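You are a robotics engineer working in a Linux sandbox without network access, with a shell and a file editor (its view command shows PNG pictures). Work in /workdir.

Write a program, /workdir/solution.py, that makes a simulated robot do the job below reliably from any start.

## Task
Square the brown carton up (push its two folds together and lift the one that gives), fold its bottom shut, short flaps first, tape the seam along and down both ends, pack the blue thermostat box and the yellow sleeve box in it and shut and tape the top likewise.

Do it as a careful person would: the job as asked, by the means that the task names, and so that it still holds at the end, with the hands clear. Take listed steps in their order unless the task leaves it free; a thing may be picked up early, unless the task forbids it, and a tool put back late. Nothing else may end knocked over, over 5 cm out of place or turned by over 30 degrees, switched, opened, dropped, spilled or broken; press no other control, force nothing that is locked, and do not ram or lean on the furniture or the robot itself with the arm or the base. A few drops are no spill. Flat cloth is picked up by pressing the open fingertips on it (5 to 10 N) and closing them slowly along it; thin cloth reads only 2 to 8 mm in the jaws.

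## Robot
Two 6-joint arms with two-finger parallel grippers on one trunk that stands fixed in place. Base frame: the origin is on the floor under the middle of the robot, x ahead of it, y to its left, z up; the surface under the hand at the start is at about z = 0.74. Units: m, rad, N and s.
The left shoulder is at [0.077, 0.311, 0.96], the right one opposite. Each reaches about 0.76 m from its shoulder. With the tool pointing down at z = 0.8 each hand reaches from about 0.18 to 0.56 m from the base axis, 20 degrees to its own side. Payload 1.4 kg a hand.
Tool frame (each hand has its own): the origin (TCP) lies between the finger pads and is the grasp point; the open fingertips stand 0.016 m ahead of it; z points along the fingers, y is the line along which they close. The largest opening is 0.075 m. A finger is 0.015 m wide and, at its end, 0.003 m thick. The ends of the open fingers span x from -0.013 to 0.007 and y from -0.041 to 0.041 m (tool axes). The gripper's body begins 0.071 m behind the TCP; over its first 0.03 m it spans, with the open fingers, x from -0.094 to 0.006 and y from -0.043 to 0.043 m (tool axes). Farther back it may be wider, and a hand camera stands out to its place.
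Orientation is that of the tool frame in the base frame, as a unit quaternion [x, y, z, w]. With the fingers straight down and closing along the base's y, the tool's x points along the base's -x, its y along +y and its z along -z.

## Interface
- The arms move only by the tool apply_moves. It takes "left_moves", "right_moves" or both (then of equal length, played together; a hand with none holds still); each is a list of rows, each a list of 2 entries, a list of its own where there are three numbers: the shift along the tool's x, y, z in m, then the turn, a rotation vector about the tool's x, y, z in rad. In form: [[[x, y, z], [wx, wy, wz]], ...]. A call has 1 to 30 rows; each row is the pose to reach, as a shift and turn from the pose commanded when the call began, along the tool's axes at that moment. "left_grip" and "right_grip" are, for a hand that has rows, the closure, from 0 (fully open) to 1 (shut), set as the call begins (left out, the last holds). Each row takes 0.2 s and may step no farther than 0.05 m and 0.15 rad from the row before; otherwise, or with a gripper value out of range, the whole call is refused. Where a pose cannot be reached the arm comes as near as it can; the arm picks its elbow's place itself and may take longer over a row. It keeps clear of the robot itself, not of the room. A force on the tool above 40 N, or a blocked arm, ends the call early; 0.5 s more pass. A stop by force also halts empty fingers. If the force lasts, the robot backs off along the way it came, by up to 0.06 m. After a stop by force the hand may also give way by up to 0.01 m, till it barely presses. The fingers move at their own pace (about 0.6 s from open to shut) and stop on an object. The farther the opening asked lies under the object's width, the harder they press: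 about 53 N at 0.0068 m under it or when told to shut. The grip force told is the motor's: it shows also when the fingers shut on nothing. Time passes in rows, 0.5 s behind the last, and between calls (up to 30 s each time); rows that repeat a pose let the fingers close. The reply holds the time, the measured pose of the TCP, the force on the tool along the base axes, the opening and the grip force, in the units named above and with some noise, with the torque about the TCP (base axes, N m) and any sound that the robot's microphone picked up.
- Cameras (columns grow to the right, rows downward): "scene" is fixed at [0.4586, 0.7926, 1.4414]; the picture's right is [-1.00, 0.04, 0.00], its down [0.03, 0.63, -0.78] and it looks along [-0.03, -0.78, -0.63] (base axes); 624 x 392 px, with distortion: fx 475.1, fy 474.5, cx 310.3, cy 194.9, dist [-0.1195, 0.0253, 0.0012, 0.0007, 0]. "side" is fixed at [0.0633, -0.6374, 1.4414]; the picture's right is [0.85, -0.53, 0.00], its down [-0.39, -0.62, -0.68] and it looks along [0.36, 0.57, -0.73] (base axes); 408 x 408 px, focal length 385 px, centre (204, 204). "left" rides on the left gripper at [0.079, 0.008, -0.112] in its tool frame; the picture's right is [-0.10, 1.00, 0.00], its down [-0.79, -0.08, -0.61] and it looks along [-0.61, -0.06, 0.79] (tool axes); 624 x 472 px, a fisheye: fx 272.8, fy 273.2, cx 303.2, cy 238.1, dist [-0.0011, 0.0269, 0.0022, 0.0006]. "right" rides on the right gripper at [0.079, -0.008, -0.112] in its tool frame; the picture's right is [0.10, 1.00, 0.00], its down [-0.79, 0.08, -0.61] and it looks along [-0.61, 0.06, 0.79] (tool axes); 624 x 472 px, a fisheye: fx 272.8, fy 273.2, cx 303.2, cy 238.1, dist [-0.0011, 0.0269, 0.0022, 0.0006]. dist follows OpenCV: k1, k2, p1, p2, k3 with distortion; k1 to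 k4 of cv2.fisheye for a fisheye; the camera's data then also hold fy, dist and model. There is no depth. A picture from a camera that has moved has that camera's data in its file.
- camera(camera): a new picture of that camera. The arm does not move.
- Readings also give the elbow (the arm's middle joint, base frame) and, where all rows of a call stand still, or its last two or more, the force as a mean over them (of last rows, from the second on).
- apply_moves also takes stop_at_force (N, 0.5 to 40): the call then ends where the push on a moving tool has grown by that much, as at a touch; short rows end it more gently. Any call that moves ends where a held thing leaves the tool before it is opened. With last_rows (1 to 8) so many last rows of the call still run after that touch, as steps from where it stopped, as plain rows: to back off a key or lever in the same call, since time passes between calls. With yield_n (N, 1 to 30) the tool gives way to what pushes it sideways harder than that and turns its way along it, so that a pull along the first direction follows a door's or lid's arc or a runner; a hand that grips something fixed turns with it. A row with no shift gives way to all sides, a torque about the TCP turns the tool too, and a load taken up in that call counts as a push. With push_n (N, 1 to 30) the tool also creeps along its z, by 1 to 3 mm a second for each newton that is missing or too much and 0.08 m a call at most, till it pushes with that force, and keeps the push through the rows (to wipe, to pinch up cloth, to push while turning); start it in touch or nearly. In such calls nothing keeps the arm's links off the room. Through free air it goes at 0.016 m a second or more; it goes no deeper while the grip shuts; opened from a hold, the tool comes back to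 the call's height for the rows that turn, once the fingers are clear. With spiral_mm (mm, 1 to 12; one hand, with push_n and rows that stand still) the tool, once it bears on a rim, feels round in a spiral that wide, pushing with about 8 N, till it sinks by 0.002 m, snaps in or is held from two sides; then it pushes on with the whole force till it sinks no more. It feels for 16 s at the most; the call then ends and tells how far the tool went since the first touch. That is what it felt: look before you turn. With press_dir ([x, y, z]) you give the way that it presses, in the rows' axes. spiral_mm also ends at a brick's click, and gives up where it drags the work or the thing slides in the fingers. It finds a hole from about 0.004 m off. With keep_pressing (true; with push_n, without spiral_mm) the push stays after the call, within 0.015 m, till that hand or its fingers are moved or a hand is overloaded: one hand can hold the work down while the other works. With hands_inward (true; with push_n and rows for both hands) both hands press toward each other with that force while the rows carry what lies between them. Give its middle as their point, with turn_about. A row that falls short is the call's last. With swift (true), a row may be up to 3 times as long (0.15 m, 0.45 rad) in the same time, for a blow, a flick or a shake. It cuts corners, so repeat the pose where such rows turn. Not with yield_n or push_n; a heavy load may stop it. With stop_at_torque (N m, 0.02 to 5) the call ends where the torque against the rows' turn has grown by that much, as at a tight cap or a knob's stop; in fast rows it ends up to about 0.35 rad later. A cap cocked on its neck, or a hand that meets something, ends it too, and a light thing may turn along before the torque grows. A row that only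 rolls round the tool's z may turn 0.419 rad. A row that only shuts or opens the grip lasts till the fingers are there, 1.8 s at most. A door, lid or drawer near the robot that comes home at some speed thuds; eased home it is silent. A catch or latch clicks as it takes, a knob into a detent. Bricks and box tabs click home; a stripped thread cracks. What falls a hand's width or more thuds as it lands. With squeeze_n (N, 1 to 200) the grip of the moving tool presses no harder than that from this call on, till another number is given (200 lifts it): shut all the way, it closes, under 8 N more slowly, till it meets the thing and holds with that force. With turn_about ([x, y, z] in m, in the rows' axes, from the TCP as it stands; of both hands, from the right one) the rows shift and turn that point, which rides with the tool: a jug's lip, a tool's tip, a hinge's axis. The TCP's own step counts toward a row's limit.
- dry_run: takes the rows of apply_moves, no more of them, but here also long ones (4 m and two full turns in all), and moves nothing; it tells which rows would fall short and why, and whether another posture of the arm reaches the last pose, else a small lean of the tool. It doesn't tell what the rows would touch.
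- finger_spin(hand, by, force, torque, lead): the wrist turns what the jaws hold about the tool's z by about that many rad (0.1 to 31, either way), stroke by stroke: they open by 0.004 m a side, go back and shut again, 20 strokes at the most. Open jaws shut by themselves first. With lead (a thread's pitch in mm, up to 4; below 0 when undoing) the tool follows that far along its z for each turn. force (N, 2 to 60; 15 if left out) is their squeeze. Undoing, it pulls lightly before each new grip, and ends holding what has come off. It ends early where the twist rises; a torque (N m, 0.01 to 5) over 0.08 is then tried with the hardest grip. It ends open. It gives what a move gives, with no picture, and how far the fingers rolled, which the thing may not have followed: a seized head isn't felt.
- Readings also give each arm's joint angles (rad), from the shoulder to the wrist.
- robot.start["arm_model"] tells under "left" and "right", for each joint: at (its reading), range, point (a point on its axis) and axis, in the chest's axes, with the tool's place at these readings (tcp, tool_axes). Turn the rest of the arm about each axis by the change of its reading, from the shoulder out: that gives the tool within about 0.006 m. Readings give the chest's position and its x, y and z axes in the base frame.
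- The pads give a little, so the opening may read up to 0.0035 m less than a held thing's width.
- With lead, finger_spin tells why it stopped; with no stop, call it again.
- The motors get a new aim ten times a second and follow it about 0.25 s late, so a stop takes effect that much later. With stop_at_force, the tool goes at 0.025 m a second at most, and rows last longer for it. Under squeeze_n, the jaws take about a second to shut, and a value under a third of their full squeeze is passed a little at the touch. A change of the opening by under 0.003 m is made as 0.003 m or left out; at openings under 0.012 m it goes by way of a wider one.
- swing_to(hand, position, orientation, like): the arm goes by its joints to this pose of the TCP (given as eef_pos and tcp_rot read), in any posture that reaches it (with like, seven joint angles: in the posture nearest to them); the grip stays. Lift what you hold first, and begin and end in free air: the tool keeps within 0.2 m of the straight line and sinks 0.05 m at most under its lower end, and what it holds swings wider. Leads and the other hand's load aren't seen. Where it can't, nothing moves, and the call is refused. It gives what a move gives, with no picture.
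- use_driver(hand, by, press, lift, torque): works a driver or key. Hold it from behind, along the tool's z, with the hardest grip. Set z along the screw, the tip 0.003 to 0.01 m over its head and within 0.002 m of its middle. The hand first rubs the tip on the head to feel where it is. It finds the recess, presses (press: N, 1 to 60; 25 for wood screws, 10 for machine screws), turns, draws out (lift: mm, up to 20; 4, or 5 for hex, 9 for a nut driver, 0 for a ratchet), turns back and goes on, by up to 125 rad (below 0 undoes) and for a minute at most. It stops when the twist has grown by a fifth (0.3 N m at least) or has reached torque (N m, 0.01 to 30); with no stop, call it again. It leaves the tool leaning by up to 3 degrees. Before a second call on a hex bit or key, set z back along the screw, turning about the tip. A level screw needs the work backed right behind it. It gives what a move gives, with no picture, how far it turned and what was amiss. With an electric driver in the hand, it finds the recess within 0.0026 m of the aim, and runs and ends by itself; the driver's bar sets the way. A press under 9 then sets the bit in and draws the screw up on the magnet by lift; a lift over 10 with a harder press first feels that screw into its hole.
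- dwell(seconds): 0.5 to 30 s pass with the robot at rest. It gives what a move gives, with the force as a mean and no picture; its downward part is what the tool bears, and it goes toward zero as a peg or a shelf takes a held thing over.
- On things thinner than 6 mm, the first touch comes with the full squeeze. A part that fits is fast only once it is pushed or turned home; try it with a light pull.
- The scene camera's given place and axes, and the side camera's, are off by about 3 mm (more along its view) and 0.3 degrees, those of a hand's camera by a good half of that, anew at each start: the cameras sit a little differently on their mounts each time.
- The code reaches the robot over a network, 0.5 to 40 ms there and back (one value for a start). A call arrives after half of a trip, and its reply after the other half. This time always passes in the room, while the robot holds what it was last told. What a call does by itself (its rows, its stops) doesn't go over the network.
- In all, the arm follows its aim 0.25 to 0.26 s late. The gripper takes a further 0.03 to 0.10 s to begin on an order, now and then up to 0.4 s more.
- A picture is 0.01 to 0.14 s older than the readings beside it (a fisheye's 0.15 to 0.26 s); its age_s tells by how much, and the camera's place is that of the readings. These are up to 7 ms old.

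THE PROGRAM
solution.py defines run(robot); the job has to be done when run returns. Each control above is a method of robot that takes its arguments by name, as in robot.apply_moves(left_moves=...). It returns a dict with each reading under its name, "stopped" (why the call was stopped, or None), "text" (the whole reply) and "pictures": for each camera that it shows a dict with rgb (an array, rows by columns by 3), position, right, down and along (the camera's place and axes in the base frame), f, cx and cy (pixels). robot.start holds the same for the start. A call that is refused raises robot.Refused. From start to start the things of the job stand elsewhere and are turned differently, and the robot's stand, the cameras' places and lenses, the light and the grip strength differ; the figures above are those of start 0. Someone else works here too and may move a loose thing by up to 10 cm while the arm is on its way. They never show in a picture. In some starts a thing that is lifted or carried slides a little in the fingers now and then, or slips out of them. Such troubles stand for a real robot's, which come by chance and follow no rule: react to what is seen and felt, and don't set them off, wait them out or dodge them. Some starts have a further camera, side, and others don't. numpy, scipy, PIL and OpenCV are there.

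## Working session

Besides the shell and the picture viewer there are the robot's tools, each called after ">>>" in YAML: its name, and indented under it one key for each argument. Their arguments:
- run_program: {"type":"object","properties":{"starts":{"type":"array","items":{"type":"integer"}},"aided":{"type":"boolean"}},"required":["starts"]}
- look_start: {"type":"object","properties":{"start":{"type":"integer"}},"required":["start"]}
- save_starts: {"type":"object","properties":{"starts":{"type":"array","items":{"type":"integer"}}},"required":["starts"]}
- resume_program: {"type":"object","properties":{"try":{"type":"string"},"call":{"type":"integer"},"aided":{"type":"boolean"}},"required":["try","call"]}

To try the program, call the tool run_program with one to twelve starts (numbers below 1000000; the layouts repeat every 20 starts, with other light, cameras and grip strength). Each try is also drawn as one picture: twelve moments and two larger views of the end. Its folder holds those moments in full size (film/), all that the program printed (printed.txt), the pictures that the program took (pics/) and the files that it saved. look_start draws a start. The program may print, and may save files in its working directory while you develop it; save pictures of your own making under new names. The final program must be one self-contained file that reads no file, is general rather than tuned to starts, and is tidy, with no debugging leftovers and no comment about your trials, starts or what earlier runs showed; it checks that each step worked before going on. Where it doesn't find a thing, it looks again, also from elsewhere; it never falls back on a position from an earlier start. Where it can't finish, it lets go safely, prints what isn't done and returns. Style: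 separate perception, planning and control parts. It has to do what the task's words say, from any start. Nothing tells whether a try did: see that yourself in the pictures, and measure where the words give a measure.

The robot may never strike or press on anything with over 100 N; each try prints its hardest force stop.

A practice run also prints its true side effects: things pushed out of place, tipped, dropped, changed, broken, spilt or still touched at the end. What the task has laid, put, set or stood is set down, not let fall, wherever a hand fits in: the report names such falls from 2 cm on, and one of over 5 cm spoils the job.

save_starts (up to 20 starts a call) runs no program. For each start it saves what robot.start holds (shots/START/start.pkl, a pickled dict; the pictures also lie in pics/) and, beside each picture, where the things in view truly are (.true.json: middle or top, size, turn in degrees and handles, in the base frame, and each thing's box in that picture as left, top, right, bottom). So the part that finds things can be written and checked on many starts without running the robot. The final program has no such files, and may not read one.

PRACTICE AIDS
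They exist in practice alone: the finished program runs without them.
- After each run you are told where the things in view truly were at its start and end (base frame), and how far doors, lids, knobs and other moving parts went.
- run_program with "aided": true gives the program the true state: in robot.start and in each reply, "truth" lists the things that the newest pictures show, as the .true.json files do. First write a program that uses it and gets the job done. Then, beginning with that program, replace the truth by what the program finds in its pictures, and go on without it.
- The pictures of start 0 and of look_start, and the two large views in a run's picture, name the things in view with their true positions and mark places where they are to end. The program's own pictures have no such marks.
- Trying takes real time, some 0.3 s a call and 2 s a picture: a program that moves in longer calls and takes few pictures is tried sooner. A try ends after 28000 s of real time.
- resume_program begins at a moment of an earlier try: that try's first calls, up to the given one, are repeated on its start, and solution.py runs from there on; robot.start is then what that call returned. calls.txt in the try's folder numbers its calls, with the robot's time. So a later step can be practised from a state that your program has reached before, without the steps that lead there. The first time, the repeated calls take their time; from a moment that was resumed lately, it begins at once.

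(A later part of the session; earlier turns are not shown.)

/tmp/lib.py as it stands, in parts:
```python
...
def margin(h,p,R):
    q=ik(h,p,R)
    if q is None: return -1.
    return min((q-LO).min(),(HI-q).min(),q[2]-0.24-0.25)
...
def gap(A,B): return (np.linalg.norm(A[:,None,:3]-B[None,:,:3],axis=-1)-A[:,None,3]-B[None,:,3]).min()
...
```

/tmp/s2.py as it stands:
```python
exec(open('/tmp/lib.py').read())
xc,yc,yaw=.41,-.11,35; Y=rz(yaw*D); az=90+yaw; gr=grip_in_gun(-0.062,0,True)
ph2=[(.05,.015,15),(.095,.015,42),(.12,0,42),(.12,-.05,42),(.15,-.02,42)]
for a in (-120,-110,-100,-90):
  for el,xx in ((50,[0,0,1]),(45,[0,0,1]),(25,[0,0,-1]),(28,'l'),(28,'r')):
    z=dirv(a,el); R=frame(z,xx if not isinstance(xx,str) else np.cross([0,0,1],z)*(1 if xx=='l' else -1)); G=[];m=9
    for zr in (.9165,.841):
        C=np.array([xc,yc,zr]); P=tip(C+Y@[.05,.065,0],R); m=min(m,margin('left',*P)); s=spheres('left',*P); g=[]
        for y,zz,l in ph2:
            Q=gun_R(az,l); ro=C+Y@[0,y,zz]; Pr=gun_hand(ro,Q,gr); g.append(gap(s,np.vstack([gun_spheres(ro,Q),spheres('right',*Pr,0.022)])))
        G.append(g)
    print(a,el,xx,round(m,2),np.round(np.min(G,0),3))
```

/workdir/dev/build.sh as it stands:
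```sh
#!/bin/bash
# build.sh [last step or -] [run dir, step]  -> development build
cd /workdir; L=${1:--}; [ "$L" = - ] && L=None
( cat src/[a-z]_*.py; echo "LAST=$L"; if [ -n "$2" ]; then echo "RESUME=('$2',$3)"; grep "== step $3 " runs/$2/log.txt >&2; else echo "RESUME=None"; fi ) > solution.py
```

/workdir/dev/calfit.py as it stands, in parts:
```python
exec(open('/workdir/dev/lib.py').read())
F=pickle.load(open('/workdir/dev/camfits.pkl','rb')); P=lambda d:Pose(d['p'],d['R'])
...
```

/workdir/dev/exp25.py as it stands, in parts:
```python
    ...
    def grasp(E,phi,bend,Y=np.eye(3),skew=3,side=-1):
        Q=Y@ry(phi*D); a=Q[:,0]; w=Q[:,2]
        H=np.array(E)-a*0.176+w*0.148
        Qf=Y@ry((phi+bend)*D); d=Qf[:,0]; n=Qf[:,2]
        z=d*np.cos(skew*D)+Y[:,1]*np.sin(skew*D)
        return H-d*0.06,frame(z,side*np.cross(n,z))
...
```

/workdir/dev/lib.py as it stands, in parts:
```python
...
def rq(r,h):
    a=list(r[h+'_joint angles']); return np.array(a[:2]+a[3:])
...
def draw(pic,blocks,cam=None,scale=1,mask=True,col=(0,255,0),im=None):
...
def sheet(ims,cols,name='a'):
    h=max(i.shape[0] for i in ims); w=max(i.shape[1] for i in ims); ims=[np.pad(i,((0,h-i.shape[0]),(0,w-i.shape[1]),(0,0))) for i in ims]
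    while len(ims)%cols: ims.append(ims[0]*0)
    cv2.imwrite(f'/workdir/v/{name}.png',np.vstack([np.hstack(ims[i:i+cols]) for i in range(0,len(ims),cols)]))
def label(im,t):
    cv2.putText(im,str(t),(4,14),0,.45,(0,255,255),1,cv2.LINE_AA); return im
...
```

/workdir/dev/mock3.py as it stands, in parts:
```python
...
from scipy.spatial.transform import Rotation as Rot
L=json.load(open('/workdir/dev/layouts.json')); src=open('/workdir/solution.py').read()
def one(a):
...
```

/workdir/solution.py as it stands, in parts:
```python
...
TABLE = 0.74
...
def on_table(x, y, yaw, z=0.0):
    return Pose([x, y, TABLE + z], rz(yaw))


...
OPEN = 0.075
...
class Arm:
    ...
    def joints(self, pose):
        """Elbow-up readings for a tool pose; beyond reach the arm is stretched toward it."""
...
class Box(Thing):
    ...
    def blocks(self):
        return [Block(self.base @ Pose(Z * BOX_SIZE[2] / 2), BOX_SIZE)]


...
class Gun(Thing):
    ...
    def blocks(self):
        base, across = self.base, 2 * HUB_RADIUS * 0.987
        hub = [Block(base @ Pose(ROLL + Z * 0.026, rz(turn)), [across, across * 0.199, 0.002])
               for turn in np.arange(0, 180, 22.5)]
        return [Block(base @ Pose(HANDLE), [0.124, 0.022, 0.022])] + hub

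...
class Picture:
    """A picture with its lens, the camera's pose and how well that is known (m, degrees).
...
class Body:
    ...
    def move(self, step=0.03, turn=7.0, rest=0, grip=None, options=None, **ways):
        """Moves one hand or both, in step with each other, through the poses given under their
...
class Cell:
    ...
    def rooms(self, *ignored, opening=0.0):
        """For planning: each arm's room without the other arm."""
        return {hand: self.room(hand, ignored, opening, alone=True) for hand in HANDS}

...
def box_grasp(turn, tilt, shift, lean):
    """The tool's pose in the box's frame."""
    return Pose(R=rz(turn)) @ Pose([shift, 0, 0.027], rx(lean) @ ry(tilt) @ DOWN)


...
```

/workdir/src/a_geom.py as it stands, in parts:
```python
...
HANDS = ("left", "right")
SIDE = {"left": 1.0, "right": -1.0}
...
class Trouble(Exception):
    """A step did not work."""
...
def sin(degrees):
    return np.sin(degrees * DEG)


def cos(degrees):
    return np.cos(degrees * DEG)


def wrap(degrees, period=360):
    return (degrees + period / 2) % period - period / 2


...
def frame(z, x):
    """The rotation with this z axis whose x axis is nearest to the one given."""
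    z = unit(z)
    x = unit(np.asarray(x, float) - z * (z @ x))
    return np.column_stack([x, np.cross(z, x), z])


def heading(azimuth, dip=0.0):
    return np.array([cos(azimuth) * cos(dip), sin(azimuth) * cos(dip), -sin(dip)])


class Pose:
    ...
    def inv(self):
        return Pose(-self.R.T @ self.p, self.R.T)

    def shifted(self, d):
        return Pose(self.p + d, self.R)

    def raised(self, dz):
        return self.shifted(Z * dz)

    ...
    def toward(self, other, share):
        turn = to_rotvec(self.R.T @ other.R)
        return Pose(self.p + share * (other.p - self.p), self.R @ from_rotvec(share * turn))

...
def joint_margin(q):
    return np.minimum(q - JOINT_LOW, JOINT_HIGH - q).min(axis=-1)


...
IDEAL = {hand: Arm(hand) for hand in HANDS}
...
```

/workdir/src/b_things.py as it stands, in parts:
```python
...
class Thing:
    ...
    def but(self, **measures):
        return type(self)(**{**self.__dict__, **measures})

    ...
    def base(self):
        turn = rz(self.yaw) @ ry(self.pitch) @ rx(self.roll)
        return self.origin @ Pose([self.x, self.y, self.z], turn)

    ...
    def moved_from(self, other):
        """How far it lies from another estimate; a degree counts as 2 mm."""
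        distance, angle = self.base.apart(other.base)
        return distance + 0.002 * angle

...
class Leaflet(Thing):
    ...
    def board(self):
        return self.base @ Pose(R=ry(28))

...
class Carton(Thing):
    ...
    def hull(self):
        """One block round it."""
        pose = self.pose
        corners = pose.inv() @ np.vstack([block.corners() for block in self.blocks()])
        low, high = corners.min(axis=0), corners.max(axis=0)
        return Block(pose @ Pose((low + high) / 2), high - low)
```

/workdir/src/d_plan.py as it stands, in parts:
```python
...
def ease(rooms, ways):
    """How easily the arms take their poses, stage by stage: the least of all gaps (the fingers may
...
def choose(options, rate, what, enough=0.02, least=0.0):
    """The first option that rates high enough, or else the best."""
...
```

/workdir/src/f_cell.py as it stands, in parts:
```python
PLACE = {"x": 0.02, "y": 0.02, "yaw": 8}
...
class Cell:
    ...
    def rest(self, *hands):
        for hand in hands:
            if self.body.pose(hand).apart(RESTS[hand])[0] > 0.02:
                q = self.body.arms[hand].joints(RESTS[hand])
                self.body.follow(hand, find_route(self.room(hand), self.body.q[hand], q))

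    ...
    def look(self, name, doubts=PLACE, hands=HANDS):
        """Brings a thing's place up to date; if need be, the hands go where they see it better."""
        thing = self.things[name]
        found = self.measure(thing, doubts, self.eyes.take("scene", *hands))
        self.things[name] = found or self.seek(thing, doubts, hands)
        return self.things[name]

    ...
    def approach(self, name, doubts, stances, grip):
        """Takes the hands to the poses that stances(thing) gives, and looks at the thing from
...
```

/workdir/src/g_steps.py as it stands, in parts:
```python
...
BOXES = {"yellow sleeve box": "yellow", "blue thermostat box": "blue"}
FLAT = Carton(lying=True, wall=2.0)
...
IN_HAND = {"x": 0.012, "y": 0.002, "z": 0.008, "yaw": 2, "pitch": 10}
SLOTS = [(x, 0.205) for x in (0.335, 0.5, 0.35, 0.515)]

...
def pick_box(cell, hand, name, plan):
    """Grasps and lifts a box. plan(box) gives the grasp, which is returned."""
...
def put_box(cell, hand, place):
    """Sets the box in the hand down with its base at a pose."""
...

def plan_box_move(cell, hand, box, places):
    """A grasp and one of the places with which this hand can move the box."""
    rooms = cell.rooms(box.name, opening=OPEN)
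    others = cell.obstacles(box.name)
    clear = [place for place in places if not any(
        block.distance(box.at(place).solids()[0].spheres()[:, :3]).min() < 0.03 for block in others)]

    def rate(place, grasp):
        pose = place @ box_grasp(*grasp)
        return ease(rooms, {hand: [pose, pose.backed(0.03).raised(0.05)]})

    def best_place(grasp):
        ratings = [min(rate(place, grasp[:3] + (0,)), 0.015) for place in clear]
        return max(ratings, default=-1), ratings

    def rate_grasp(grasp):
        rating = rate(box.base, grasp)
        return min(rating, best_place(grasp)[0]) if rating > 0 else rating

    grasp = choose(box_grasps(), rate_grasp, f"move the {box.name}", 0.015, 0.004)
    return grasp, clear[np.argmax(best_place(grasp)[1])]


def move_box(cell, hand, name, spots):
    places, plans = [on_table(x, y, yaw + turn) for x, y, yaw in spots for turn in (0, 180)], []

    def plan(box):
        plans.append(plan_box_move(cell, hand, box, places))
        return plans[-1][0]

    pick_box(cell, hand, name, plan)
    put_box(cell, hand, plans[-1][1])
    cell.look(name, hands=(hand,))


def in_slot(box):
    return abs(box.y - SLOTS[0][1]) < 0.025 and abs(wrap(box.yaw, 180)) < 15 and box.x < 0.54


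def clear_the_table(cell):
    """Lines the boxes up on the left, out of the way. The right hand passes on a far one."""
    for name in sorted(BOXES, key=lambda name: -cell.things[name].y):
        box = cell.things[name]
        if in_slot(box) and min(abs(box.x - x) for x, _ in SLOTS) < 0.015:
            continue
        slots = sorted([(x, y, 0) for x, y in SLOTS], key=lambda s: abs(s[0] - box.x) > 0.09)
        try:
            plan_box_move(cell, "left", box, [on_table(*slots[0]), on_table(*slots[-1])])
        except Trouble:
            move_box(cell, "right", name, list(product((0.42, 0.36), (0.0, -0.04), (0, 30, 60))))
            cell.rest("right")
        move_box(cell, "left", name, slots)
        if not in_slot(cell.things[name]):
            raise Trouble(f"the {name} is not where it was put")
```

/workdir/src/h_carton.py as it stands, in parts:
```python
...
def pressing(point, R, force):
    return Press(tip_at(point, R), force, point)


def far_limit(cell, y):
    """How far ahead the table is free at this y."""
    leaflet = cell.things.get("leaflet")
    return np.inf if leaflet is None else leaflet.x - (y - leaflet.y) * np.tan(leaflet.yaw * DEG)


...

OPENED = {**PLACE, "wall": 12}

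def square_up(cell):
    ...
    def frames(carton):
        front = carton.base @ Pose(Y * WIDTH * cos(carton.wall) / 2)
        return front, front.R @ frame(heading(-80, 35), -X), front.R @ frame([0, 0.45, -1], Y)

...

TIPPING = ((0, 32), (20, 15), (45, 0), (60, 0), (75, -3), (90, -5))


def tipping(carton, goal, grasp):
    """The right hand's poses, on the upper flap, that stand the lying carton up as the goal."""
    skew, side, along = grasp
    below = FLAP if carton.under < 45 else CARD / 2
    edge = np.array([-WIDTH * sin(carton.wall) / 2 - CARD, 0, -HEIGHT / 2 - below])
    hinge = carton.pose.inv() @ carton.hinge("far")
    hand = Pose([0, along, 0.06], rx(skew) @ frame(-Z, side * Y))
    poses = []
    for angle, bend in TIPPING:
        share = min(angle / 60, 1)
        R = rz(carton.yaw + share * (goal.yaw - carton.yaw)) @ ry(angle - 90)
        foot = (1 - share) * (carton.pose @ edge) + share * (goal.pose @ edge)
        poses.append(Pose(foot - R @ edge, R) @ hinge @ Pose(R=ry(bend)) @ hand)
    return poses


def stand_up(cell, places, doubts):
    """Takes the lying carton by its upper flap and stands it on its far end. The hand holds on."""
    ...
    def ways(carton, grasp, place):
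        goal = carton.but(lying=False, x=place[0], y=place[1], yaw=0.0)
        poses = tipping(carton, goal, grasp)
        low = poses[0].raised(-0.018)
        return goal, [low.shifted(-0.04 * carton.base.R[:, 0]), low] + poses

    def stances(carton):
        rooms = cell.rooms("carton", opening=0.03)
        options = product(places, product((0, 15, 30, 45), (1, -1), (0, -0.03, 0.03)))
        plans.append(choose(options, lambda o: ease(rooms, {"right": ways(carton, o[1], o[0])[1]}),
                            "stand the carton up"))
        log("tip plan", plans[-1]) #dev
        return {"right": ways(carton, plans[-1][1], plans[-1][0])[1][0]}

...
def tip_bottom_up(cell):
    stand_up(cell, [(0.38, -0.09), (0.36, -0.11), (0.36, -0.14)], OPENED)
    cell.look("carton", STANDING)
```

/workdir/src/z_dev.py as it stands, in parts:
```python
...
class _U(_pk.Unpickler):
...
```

```bash
cd /workdir; cat > dev/sol.py <<'E'
# loads the built solution for offline use:  exec(open('/workdir/dev/sol.py').read())
import os,pickle,glob,json,time
os.makedirs('/tmp/w',exist_ok=True); os.chdir('/tmp/w')
exec(compile(open('/workdir/solution.py').read(),'/workdir/solution.py','exec'))
_s=open('/workdir/dev/lib.py').read(); exec(_s[_s.index('def rq('):])
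def log(*a): print(*a)
def load(f): return _U(open(f,'rb')).load()
def load_fit(run,n):
    d=load(f'/workdir/runs/{run}/fit{n}.pkl'); P=[]
    for m in d['pics']:
        k=m['data'].get('call',0); f=glob.glob(f"/workdir/runs/*_start{run.split('start')[1]}/pics/{k:03d}_{m['name']}.png"); f=[x for x in sorted(f) if x.split('/')[3]<=run][-1]
        p=Picture(m['name'],dict(m['data'],rgb=cv2.imread(f)[:,:,::-1]),m['camera'],m['doubt'],m['spheres']); p.screens=m['screens']; p.usable=np.unpackbits(m['usable'])[:p.usable.size].reshape(p.usable.shape).astype(np.float32); P.append(p)
    d['P']=P; return d
def show_fits(items,cols=3,scale=.8,only=None):
    ims=[]
    for run,n in items:
        d=load_fit(run,n)
        ims+=[label(draw(p,d['thing'].blocks(),c,scale,mask=False),f"{run[:3]}/{run.split('start')[1]} fit{n} {p.name}") for p,c in zip(d['P'],d['cameras']) if not only or p.name in only]
    sheet(ims,cols)
E
cat > dev/sp <<'E'
#!/bin/bash
rm -f /workdir/v/a.png; ( echo "exec(open('/workdir/dev/sol.py').read())"; cat ) > /tmp/s2.py; OMP_NUM_THREADS=1 python3 /tmp/s2.py "$@"
E
chmod +x dev/sp
dev/sp <<'E'
cell=load('/tmp/mock/4/step3.pkl')[0]; b=cell.things['yellow sleeve box']; r=cell.rooms(b.name,opening=OPEN)['left']
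for P in (b.base,on_table(.335,.205,0),on_table(.5,.205,0)):
  for g in ((0,0,0,0),(0,-15,0,0),(0,15,0,0)):
    q=r.arm.joints(P@box_grasp(*g)); print(q,r.arm.margin(q),r.gap(q,TABLE-.025))
E
```

```text
[ 0.421  0.431  2.249  0.462  1.571 -2.86 ] -0.8008160574843748 0.03599999999999993
[ 0.385  0.591  1.952  0.853  1.508 -2.905] -0.8457077549684593 0.036306667563398405
[ 0.467  0.353  2.515  0.025  1.654 -2.825] -0.7656306286528753 0.036306667563398516
[0.289 0.539 2.063 0.54  1.571 0.289] 0.9910049390044655 0.03600000000000015
[0.333 0.362 2.339 0.192 1.656 0.323] 0.7149846403523474 0.027411262495218563
[0.258 0.753 1.77  0.872 1.505 0.249] 0.6629068602039954 0.036306667563398294
[0.194 1.081 1.039 1.021 1.571 0.194] 0.5139636960721712 0.03599999999999993
[0.213 0.825 1.521 0.54  1.626 0.206] 0.9954840080408751 0.036306667563398294
[0.179 1.519 0.24  1.641 1.525 0.173] -0.2498289921398269 0.03539964134675811
```

```bash
cd /workdir; python3 - <<'E'
s=open('src/g_steps.py').read()
s=s.replace("SLOTS = [(x, 0.205) for x in (0.335, 0.5, 0.35, 0.515)]","SLOTS = [(0.335, 0.205, 0), (0.5, 0.205, 0)]\nHANDOVERS = list(product((0.42, 0.36), (0.0, -0.04), (0, 30, 60)))")
s=s.replace('''def plan_box_move(cell, hand, box, places):
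    """A grasp and one of the places with which this hand can move the box."""
    rooms = cell.rooms(box.name, opening=OPEN)
''','''def plan_box_move(cell, hand, box, spots):
    """A grasp and a place, at one of the spots (x, y, yaw), with which this hand can move it."""
    rooms = cell.rooms(box.name, opening=OPEN)
    spots = sorted(spots, key=lambda spot: abs(spot[0] - box.x) > 0.09)
    places = [on_table(x, y, yaw + turn) for x, y, yaw in spots for turn in (0, 180)]
''')
old=s[s.index("def move_box("):]
new='''def move_box(cell, hand, name, spots):
    plans = []

    def plan(box):
        plans.append(plan_box_move(cell, hand, box, spots))
        return plans[-1][0]

    pick_box(cell, hand, name, plan)
    put_box(cell, hand, plans[-1][1])
    cell.look(name, hands=(hand,))


def can_move_box(cell, hand, name, spots):
    try:
        return bool(plan_box_move(cell, hand, cell.things[name], spots))
    except Trouble:
        return False


def in_slot(box):
    return abs(wrap(box.yaw, 180)) < 12 and any(np.hypot(box.x - x, box.y - y) < 0.02
                                                for x, y, _ in SLOTS)


def clear_the_table(cell):
    """Lines the boxes up on the left, out of the way. The right hand passes on a far one."""
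    for _ in range(6):
        waiting = sorted((name for name in BOXES if not in_slot(cell.things[name])),
                         key=lambda name: -cell.things[name].y)
        if not waiting:
            return
        ready = [name for name in waiting if can_move_box(cell, "left", name, SLOTS)]
        if ready:
            move_box(cell, "left", ready[0], SLOTS)
        else:
            move_box(cell, "right", waiting[-1], HANDOVERS)
            cell.rest("right")
    raise Trouble("the boxes do not stay where they are put")
'''
s=s.replace(old,new)
open('src/g_steps.py','w').write(s)
E
dev/build.sh; export OMP_NUM_THREADS=1; python3 dev/mock3.py all | cut -c1-150; grep -hE "^(!!|tip plan|reach)|Error|File" /tmp/mock/*/log.txt | cut -c1-150 | sort | uniq -c
```

```text
start 0 35 calls 93 s robot 2 s cpu {'margin': (0.02, 29), 'fixed': (0.021, 31, 'right'), 'arms': (0.087, 9)}
start 1 34 calls 89 s robot 2 s cpu {'margin': (0.02, 28), 'fixed': (0.012, 19, 'right'), 'arms': (0.055, 17)}
start 2 34 calls 94 s robot 2 s cpu {'margin': (0.02, 28), 'fixed': (0.021, 30, 'right'), 'arms': (0.1, 12)}
start 3 34 calls 93 s robot 2 s cpu {'margin': (0.02, 28), 'fixed': (0.021, 30, 'right'), 'arms': (0.081, 18)}
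failed in slide_into_place Trouble('the arms have no room to slide the carton')
start 5 16 calls 34 s robot 0 s cpu {'margin': (0.21, 1), 'fixed': (0.017, 16, 'left'), 'arms': (0.161, 12)}
start 6 34 calls 88 s robot 2 s cpu {'margin': (0.02, 28), 'fixed': (0.017, 16, 'left'), 'arms': (0.101, 18)}
start 4 35 calls 96 s robot 3 s cpu {'margin': (0.11, 29), 'fixed': (-0.007, 20, 'left'), 'arms': (0.056, 18)}
start 7 43 calls 112 s robot 2 s cpu {'margin': (0.02, 37), 'fixed': (0.021, 39, 'right'), 'arms': (0.074, 16)}
start 8 43 calls 114 s robot 2 s cpu {'margin': (0.02, 37), 'fixed': (0.021, 39, 'right'), 'arms': (0.066, 16)}
start 9 34 calls 91 s robot 1 s cpu {'margin': (0.02, 28), 'fixed': (0.021, 30, 'right'), 'arms': (0.068, 18)}
start 10 34 calls 89 s robot 2 s cpu {'margin': (0.02, 28), 'fixed': (0.011, 19, 'left'), 'arms': (0.081, 17)}
start 11 34 calls 90 s robot 2 s cpu {'margin': (0.02, 28), 'fixed': (0.021, 30, 'right'), 'arms': (0.083, 17)}
failed in slide_into_place Trouble('the arms have no room to slide the carton')
start 13 16 calls 32 s robot 0 s cpu {'margin': (0.37, 1), 'fixed': (0.045, 2, 'left'), 'arms': (0.148, 9)}
start 12 34 calls 92 s robot 2 s cpu {'margin': (0.12, 28), 'fixed': (-0.007, 30, 'right'), 'arms': (0.043, 17)}
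start 14 34 calls 96 s robot 2 s cpu {'margin': (0.02, 28), 'fixed': (0.017, 16, 'left'), 'arms': (0.05, 18)}
start 15 34 calls 91 s robot 2 s cpu {'margin': (0.02, 28), 'fixed': (0.021, 30, 'right'), 'arms': (0.068, 18)}
start 16 34 calls 94 s robot 2 s cpu {'margin': (0.02, 28), 'fixed': (0.02, 19, 'right'), 'arms': (0.077, 18)}
failed in slide_into_place Trouble('the arms have no room to slide the carton')
start 18 16 calls 36 s robot 0 s cpu {'margin': (0.26, 1), 'fixed': (0.052, 2, 'left'), 'arms': (0.208, 9)}
start 17 43 calls 117 s robot 2 s cpu {'margin': (0.02, 37), 'fixed': (0.021, 39, 'right'), 'arms': (0.067, 16)}
start 19 34 calls 94 s robot 2 s cpu {'margin': (0.02, 28), 'fixed': (0.021, 30, 'right'), 'arms': (0.031, 18)}
      3 !! Trouble('the arms have no room to slide the carton') 
     15 tip plan ((0.36, -0.14), (0, -1, 0))
      2 tip plan ((0.38, -0.09), (15, -1, 0.03))
```

```bash
cd /workdir; dev/sp <<'E'
cell=load('/tmp/mock/4/step6.pkl')[0]; c0=cell.things['carton']; print(c0.x,c0.y,c0.wall)
rooms=cell.rooms('carton',opening=.03); res=[]
for x in (.35,.42):
 res=[]
 if x>.4: rooms['right'].blocks=[]
 for y,yaw,b0 in product((-.18,-.13,-.08),(-15,0,15),(32,45)):
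  c=c0.but(x=x,y=y,yaw=yaw); TIPPING=((0,b0),(20,b0-17),(45,0),(60,0),(75,-3),(90,-5)); best=(-9,)
  for g in product((-15,0,15,30,45),(1,-1),(0,.04)):
    P=tipping(c,c.but(lying=False,x=.37,y=-.08,yaw=0),g); low=P[0].raised(-.018); W=[low.shifted(-.04*c.base.R[:,0]),low]+P
    q=np.array([IDEAL['right'].joints(p) for p in W]); m=joint_margin(q); gp=rooms['right'].gap(q,TABLE-.025)
    best=max(best,(round(min(.1*m.min(),gp.min()),3),g,round(m.min(),2),int(m.argmin()),round(gp.min(),3),int(gp.argmin())))
  res.append((best,y,yaw,b0))
 for r in sorted(res)[::-1][:9]: print(x,r)
E
grep -E "\[(19|20|29|30)\]" /tmp/mock/12/log.txt /tmp/mock/4/log.txt
```

```text
0.3436463216433817 -0.13025605518250966 62.0
0.35 ((0.036, (30, -1, 0.04), 0.49, 7, 0.036, 0), -0.08, -15, 45)
0.35 ((0.035, (30, -1, 0.04), 0.35, 1, 0.036, 0), -0.13, -15, 45)
0.35 ((0.031, (15, -1, 0), 0.31, 7, 0.034, 0), -0.08, 0, 45)
0.35 ((0.031, (15, -1, 0), 0.31, 7, 0.033, 0), -0.18, -15, 45)
0.35 ((0.029, (45, 1, 0), 0.29, 5, 0.038, 0), -0.13, 15, 45)
0.35 ((0.029, (45, 1, 0), 0.29, 5, 0.038, 0), -0.18, 15, 45)
0.35 ((0.028, (15, -1, 0.04), 0.28, 7, 0.034, 0), -0.13, 0, 45)
0.35 ((0.028, (15, -1, 0.04), 0.28, 0, 0.035, 0), -0.08, 15, 45)
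0.35 ((0.023, (15, -1, 0.04), 0.23, 1, 0.034, 0), -0.18, 0, 45)
0.42 ((0.049, (30, -1, 0.04), 0.49, 7, 0.069, 0), -0.08, -15, 45)
0.42 ((0.043, (30, -1, 0.04), 0.47, 1, 0.043, 0), -0.08, -15, 32)
0.42 ((0.041, (30, -1, 0.04), 0.41, 0, 0.069, 0), -0.13, -15, 45)
0.42 ((0.034, (30, -1, 0.04), 0.34, 0, 0.067, 0), -0.08, 0, 45)
0.42 ((0.031, (15, -1, 0), 0.31, 7, 0.065, 0), -0.18, -15, 45)
0.42 ((0.031, (15, -1, 0), 0.31, 7, 0.04, 0), -0.13, -15, 32)
0.42 ((0.029, (45, 1, 0), 0.29, 5, 0.093, 0), -0.08, 15, 45)
0.42 ((0.029, (45, 1, 0), 0.29, 5, 0.093, 0), -0.13, 15, 45)
0.42 ((0.029, (45, 1, 0), 0.29, 5, 0.093, 0), -0.18, 15, 45)
/tmp/mock/12/log.txt: [19] t=43 l [ 0.344 -0.136  0.739] e[ 0. -0. -0.] 0.0d F[0. 0. 1.] w0.000 r [ 0.3   -0.398  0.759] e[ 0. -0. -0.] 0.0d F[-1. -0.  0.] w0.000
/tmp/mock/12/log.txt: [20] t=47 l [ 0.319 -0.007  0.747] e[ 0. -0. -0.] 0.0d F[0. 0. 1.] w0.000 r [ 0.321 -0.275  0.759] e[ 0. -0. -0.] 0.0d F[-1. -0.  0.] w0.000
/tmp/mock/12/log.txt: [29] t=77 r [ 0.232 -0.171  0.963] e[-0. -0. -0.] 0.0d F[-1. -0.  0.] w0.075
/tmp/mock/12/log.txt: [30] t=81 r [ 0.193 -0.135  0.892] e[-0. -0. -0.] 0.0d F[-1. -0.  0.] w0.075
/tmp/mock/4/log.txt: [19] t=45 r [ 0.329 -0.348  0.814] e[ 0. -0.  0.] 0.0d F[-0. -1. -0.] w0.000
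/tmp/mock/4/log.txt: [20] t=48 l [ 0.294 -0.081  0.744] e[-0.  0. -0.] 0.0d F[-1. -0. -0.] w0.000 r [ 0.321 -0.348  0.759] e[ 0. -0.  0.] 0.0d F[-0. -1. -0.] w0.000
/tmp/mock/4/log.txt: [29] t=74 l [0.341 0.123 0.83 ] e[-0. -0. -0.] 0.0d F[-1. -0. -0.] w0.000 r [ 0.344 -0.396  0.957] e[0. 0. 0.] 0.0d F[-0. -1. -0.] w0.000
/tmp/mock/4/log.txt: [30] t=81 r [ 0.3   -0.088  1.001] e[ 0. -0.  0.] 0.0d F[-0. -1. -0.] w0.075
```

```bash
cd /workdir; python3 - <<'E'
s=open('src/h_carton.py').read()
old=s[s.index("def far_limit"):s.index("OPENED =")]
new='''def drawn_back(cell, carton, gap=0.015):
    """The carton, as much nearer to the robot as it needs to be to keep off the leaflet."""
    if "leaflet" not in cell.things:
        return carton
    corners = cell.things["leaflet"].board.inv() @ carton.hull().corners()
    return carton.but(x=carton.x - max(0, (corners[:, 0].max() + gap) / cos(28)))


def slide_into_place(cell):
    """Drags the flat carton, with a fingertip of each hand, to where it can be worked on."""
    body = cell.body
    goal = max((drawn_back(cell, FLAT.but(x=0.42, y=-0.145, yaw=yaw)) for yaw in (-15, -8, 0)),
               key=lambda carton: carton.x - 0.001 * carton.yaw)

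    def stages(carton, hand, style, force=0):
        azimuth, dip, x = style
        spot = [x, 0.13 * SIDE[hand], 0.009]
        R = frame(heading(azimuth, dip), -X)
        return [pressing(carton.base.toward(goal.base, share) @ spot, R, -force * Z)
                for share in np.linspace(0, 1, 5)]

    def styles(carton):
        rooms = cell.rooms("carton")
        left = choose(product((-60, -80), (60, 50, 40), (0, -0.03, 0.03)),
                      lambda style: ease(rooms, {"left": stages(carton, "left", style)}),
                      "slide the carton", 0.025)
        right = choose(product((30, 90, 140), (75, 60), (0, 0.03, 0.06)),
                       lambda style: ease(rooms, {"left": stages(carton, "left", left),
                                                  "right": stages(carton, "right", style)}),
                       "slide the carton", 0.022)
        return {"left": left, "right": right}

    def ways(carton, force):
        return {hand: stages(carton, hand, style, force) for hand, style in styles(carton).items()}

    for _ in range(3):
        if cell.things["carton"].moved_from(goal) < 0.02:
            return
        carton = cell.approach("carton", PLACE, lambda c: {
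            hand: way[0].raised(0.05) for hand, way in ways(c, 0).items()}, grip=1)
        light, firm = ways(carton, 0), ways(carton, 7)
        body.move(step=0.012, rest=2, **{hand: [light[hand][0], firm[hand][0]] for hand in HANDS})
        body.move(step=0.012, rest=2, **firm)
        body.move(rest=3, **{hand: [light[hand][-1].raised(0.06)] for hand in HANDS})
        cell.things["carton"] = goal
        cell.look("carton")
    if cell.things["carton"].moved_from(goal) > 0.04:
        raise Trouble("the flat carton does not slide")


'''
s=s.replace(old,new)
s=s.replace('''TIPPING = ((0, 32), (20, 15), (45, 0), (60, 0), (75, -3), (90, -5))


''','')
s=s.replace("    skew, side, along = grasp\n","    first_bend, skew, along, side = grasp\n")
s=s.replace("    for angle, bend in TIPPING:\n","    for angle, bend in ((0, first_bend), (20, first_bend - 17), (45, 0), (60, 0), (75, -3), (90, -5)):\n")
s=s.replace("low = poses[0].raised(-0.018)","low = poses[0].raised(0.012 - 0.06 * sin(grasp[0]))")
s=s.replace("product(places, product((0, 15, 30, 45), (1, -1), (0, -0.03, 0.03)))","product(places, product((32, 45), (30, 15, 0, 45), (0.035, 0), (-1, 1)))")
s=s.replace('''                            "stand the carton up"))''','''                            "stand the carton up", 0.028))''')
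s=s.replace("stand_up(cell, [(0.38, -0.09), (0.36, -0.11), (0.36, -0.14)], OPENED)","stand_up(cell, [(0.37, -0.07), (0.36, -0.11)], OPENED)")
open('src/h_carton.py','w').write(s)
E
dev/build.sh; export OMP_NUM_THREADS=1; python3 dev/mock3.py all | cut -c1-150 | awk '{print}' | grep -E "failed|\(-|\(0.0[01]" ; grep -hE "^(!!|tip plan|reach|choose s)|Error|File" /tmp/mock/*/log.txt | cut -c1-150 | sed 's/ 0.0[2-9][0-9]*$//' | sort | uniq -c
```

```text
failed in square_up Trouble("a pose is out of the right arm's reach")
failed in square_up Trouble("a pose is out of the right arm's reach")
failed in square_up Trouble("a pose is out of the right arm's reach")
failed in square_up Trouble("a pose is out of the right arm's reach")
start 5 34 calls 94 s robot 2 s cpu {'margin': (0.06, 26), 'fixed': (0.017, 16, 'left'), 'arms': (0.092, 18)}
start 4 34 calls 95 s robot 2 s cpu {'margin': (0.15, 27), 'fixed': (-0.001, 31, 'right'), 'arms': (0.057, 18)}
failed in square_up Trouble("a pose is out of the right arm's reach")
start 6 25 calls 57 s robot 0 s cpu {'margin': (0.25, 1), 'fixed': (0.017, 16, 'left'), 'arms': (0.101, 17)}
failed in square_up Trouble("a pose is out of the right arm's reach")
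failed in square_up Trouble("a pose is out of the right arm's reach")
failed in square_up Trouble("a pose is out of the right arm's reach")
failed in square_up Trouble("a pose is out of the right arm's reach")
failed in square_up Trouble("a pose is out of the right arm's reach")
failed in square_up Trouble("a pose is out of the right arm's reach")
failed in square_up Trouble("a pose is out of the right arm's reach")
start 14 25 calls 66 s robot 0 s cpu {'margin': (0.26, 18), 'fixed': (0.017, 16, 'left'), 'arms': (0.021, 18)}
failed in square_up Trouble("a pose is out of the right arm's reach")
start 13 34 calls 93 s robot 2 s cpu {'margin': (0.06, 26), 'fixed': (-0.006, 19, 'left'), 'arms': (0.07, 17)}
failed in square_up Trouble("a pose is out of the right arm's reach")
failed in square_up Trouble("a pose is out of the right arm's reach")
failed in square_up Trouble("a pose is out of the right arm's reach")
     16 !! Trouble("a pose is out of the right arm's reach") 
      3 choose slide the carton (-60, 50, -0.03)
      3 choose slide the carton (-60, 50, 0)
     12 choose slide the carton (-60, 60, -0.03)
     27 choose slide the carton (-60, 60, 0)
      6 choose slide the carton (-60, 60, 0.03)
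      6 choose slide the carton (-80, 60, 0.03)
      3 choose slide the carton (-80, 60, 0.03) 0.003
     42 choose slide the carton (30, 75, 0)
      3 choose slide the carton (30, 75, 0) 0.003
      9 choose slide the carton (30, 75, 0.03)
      6 choose slide the carton (30, 75, 0.06)
      4 choose stand the carton up 
      1 reach right [ 0.391 -0.125  0.886] [0.228 0.219 2.113 0.601 1.2   2.1  ]
     15 reach right [ 0.428 -0.114  0.88 ] [0.235 0.36  1.95  0.62  1.202 2.108]
      2 tip plan ((0.37, -0.07), (32, 15, 0, -1))
      2 tip plan ((0.37, -0.07), (45, 15, 0, -1))
```

```bash
cd /workdir; python3 - <<'E'
s=open('src/h_carton.py').read()
s=s.replace("product((-60, -80), (60, 50, 40), (0, -0.03, 0.03))","product((-60, -80), (60, 50, 40), (0, -0.03, 0.03, 0.07))")
s=s.replace("front.R @ frame([0, 0.45, -1], Y)","front.R @ frame([0, 0.45, -1], heading(120))")
old=s[s.index("    def stances(carton):\n        rooms = cell.rooms(\"carton\", opening=0.03)"):s.index("        log(\"tip plan\"")]
new='''    def rate(carton, place, grasp):
        way = ways(carton, grasp, place)[1]
        return min(ease(cell.rooms("carton", opening=OPEN), {"right": way[:3]}),
                   ease(cell.rooms("carton"), {"right": way[3:]}))

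    def stances(carton):
        options = product(places, product((32, 45, 55), (30, 15, 0, 45), (0.035, 0), (-1, 1)))
        plans.append(choose(options, lambda o: rate(carton, *o), "stand the carton up", 0.026))
'''
s=s.replace(old,new)
open('src/h_carton.py','w').write(s)
E
dev/build.sh; export OMP_NUM_THREADS=1; python3 dev/mock3.py all | cut -c1-150 | awk '{print}' | grep -E "failed|\(-|\(0.0[01]" ; grep -hE "^(!!|tip plan|reach|choose sta)|Error|File" /tmp/mock/*/log.txt | cut -c1-150 | sed 's/ 0.0[3-9][0-9]*$//' | sort | uniq -c
```

```text
start 5 32 calls 88 s robot 2 s cpu {'margin': (0.17, 28), 'fixed': (0.017, 16, 'left'), 'arms': (0.087, 18)}
start 4 35 calls 92 s robot 2 s cpu {'margin': (0.09, 31), 'fixed': (0.005, 18, 'left'), 'arms': (0.057, 18)}
start 6 34 calls 91 s robot 2 s cpu {'margin': (0.25, 1), 'fixed': (0.017, 16, 'left'), 'arms': (0.101, 17)}
start 14 34 calls 99 s robot 1 s cpu {'margin': (0.26, 18), 'fixed': (0.017, 16, 'left'), 'arms': (0.021, 18)}
     18 choose stand the carton up 
      1 choose stand the carton up  0.008
      1 choose stand the carton up  0.028
     15 tip plan ((0.37, -0.07), (32, 30, 0.035, -1))
      1 tip plan ((0.37, -0.07), (45, 15, 0.035, -1))
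      2 tip plan ((0.37, -0.07), (45, 30, 0.035, -1))
      1 tip plan ((0.37, -0.07), (55, 30, 0.035, -1))
      1 tip plan ((0.37, -0.07), (55, 45, 0.035, -1))
```

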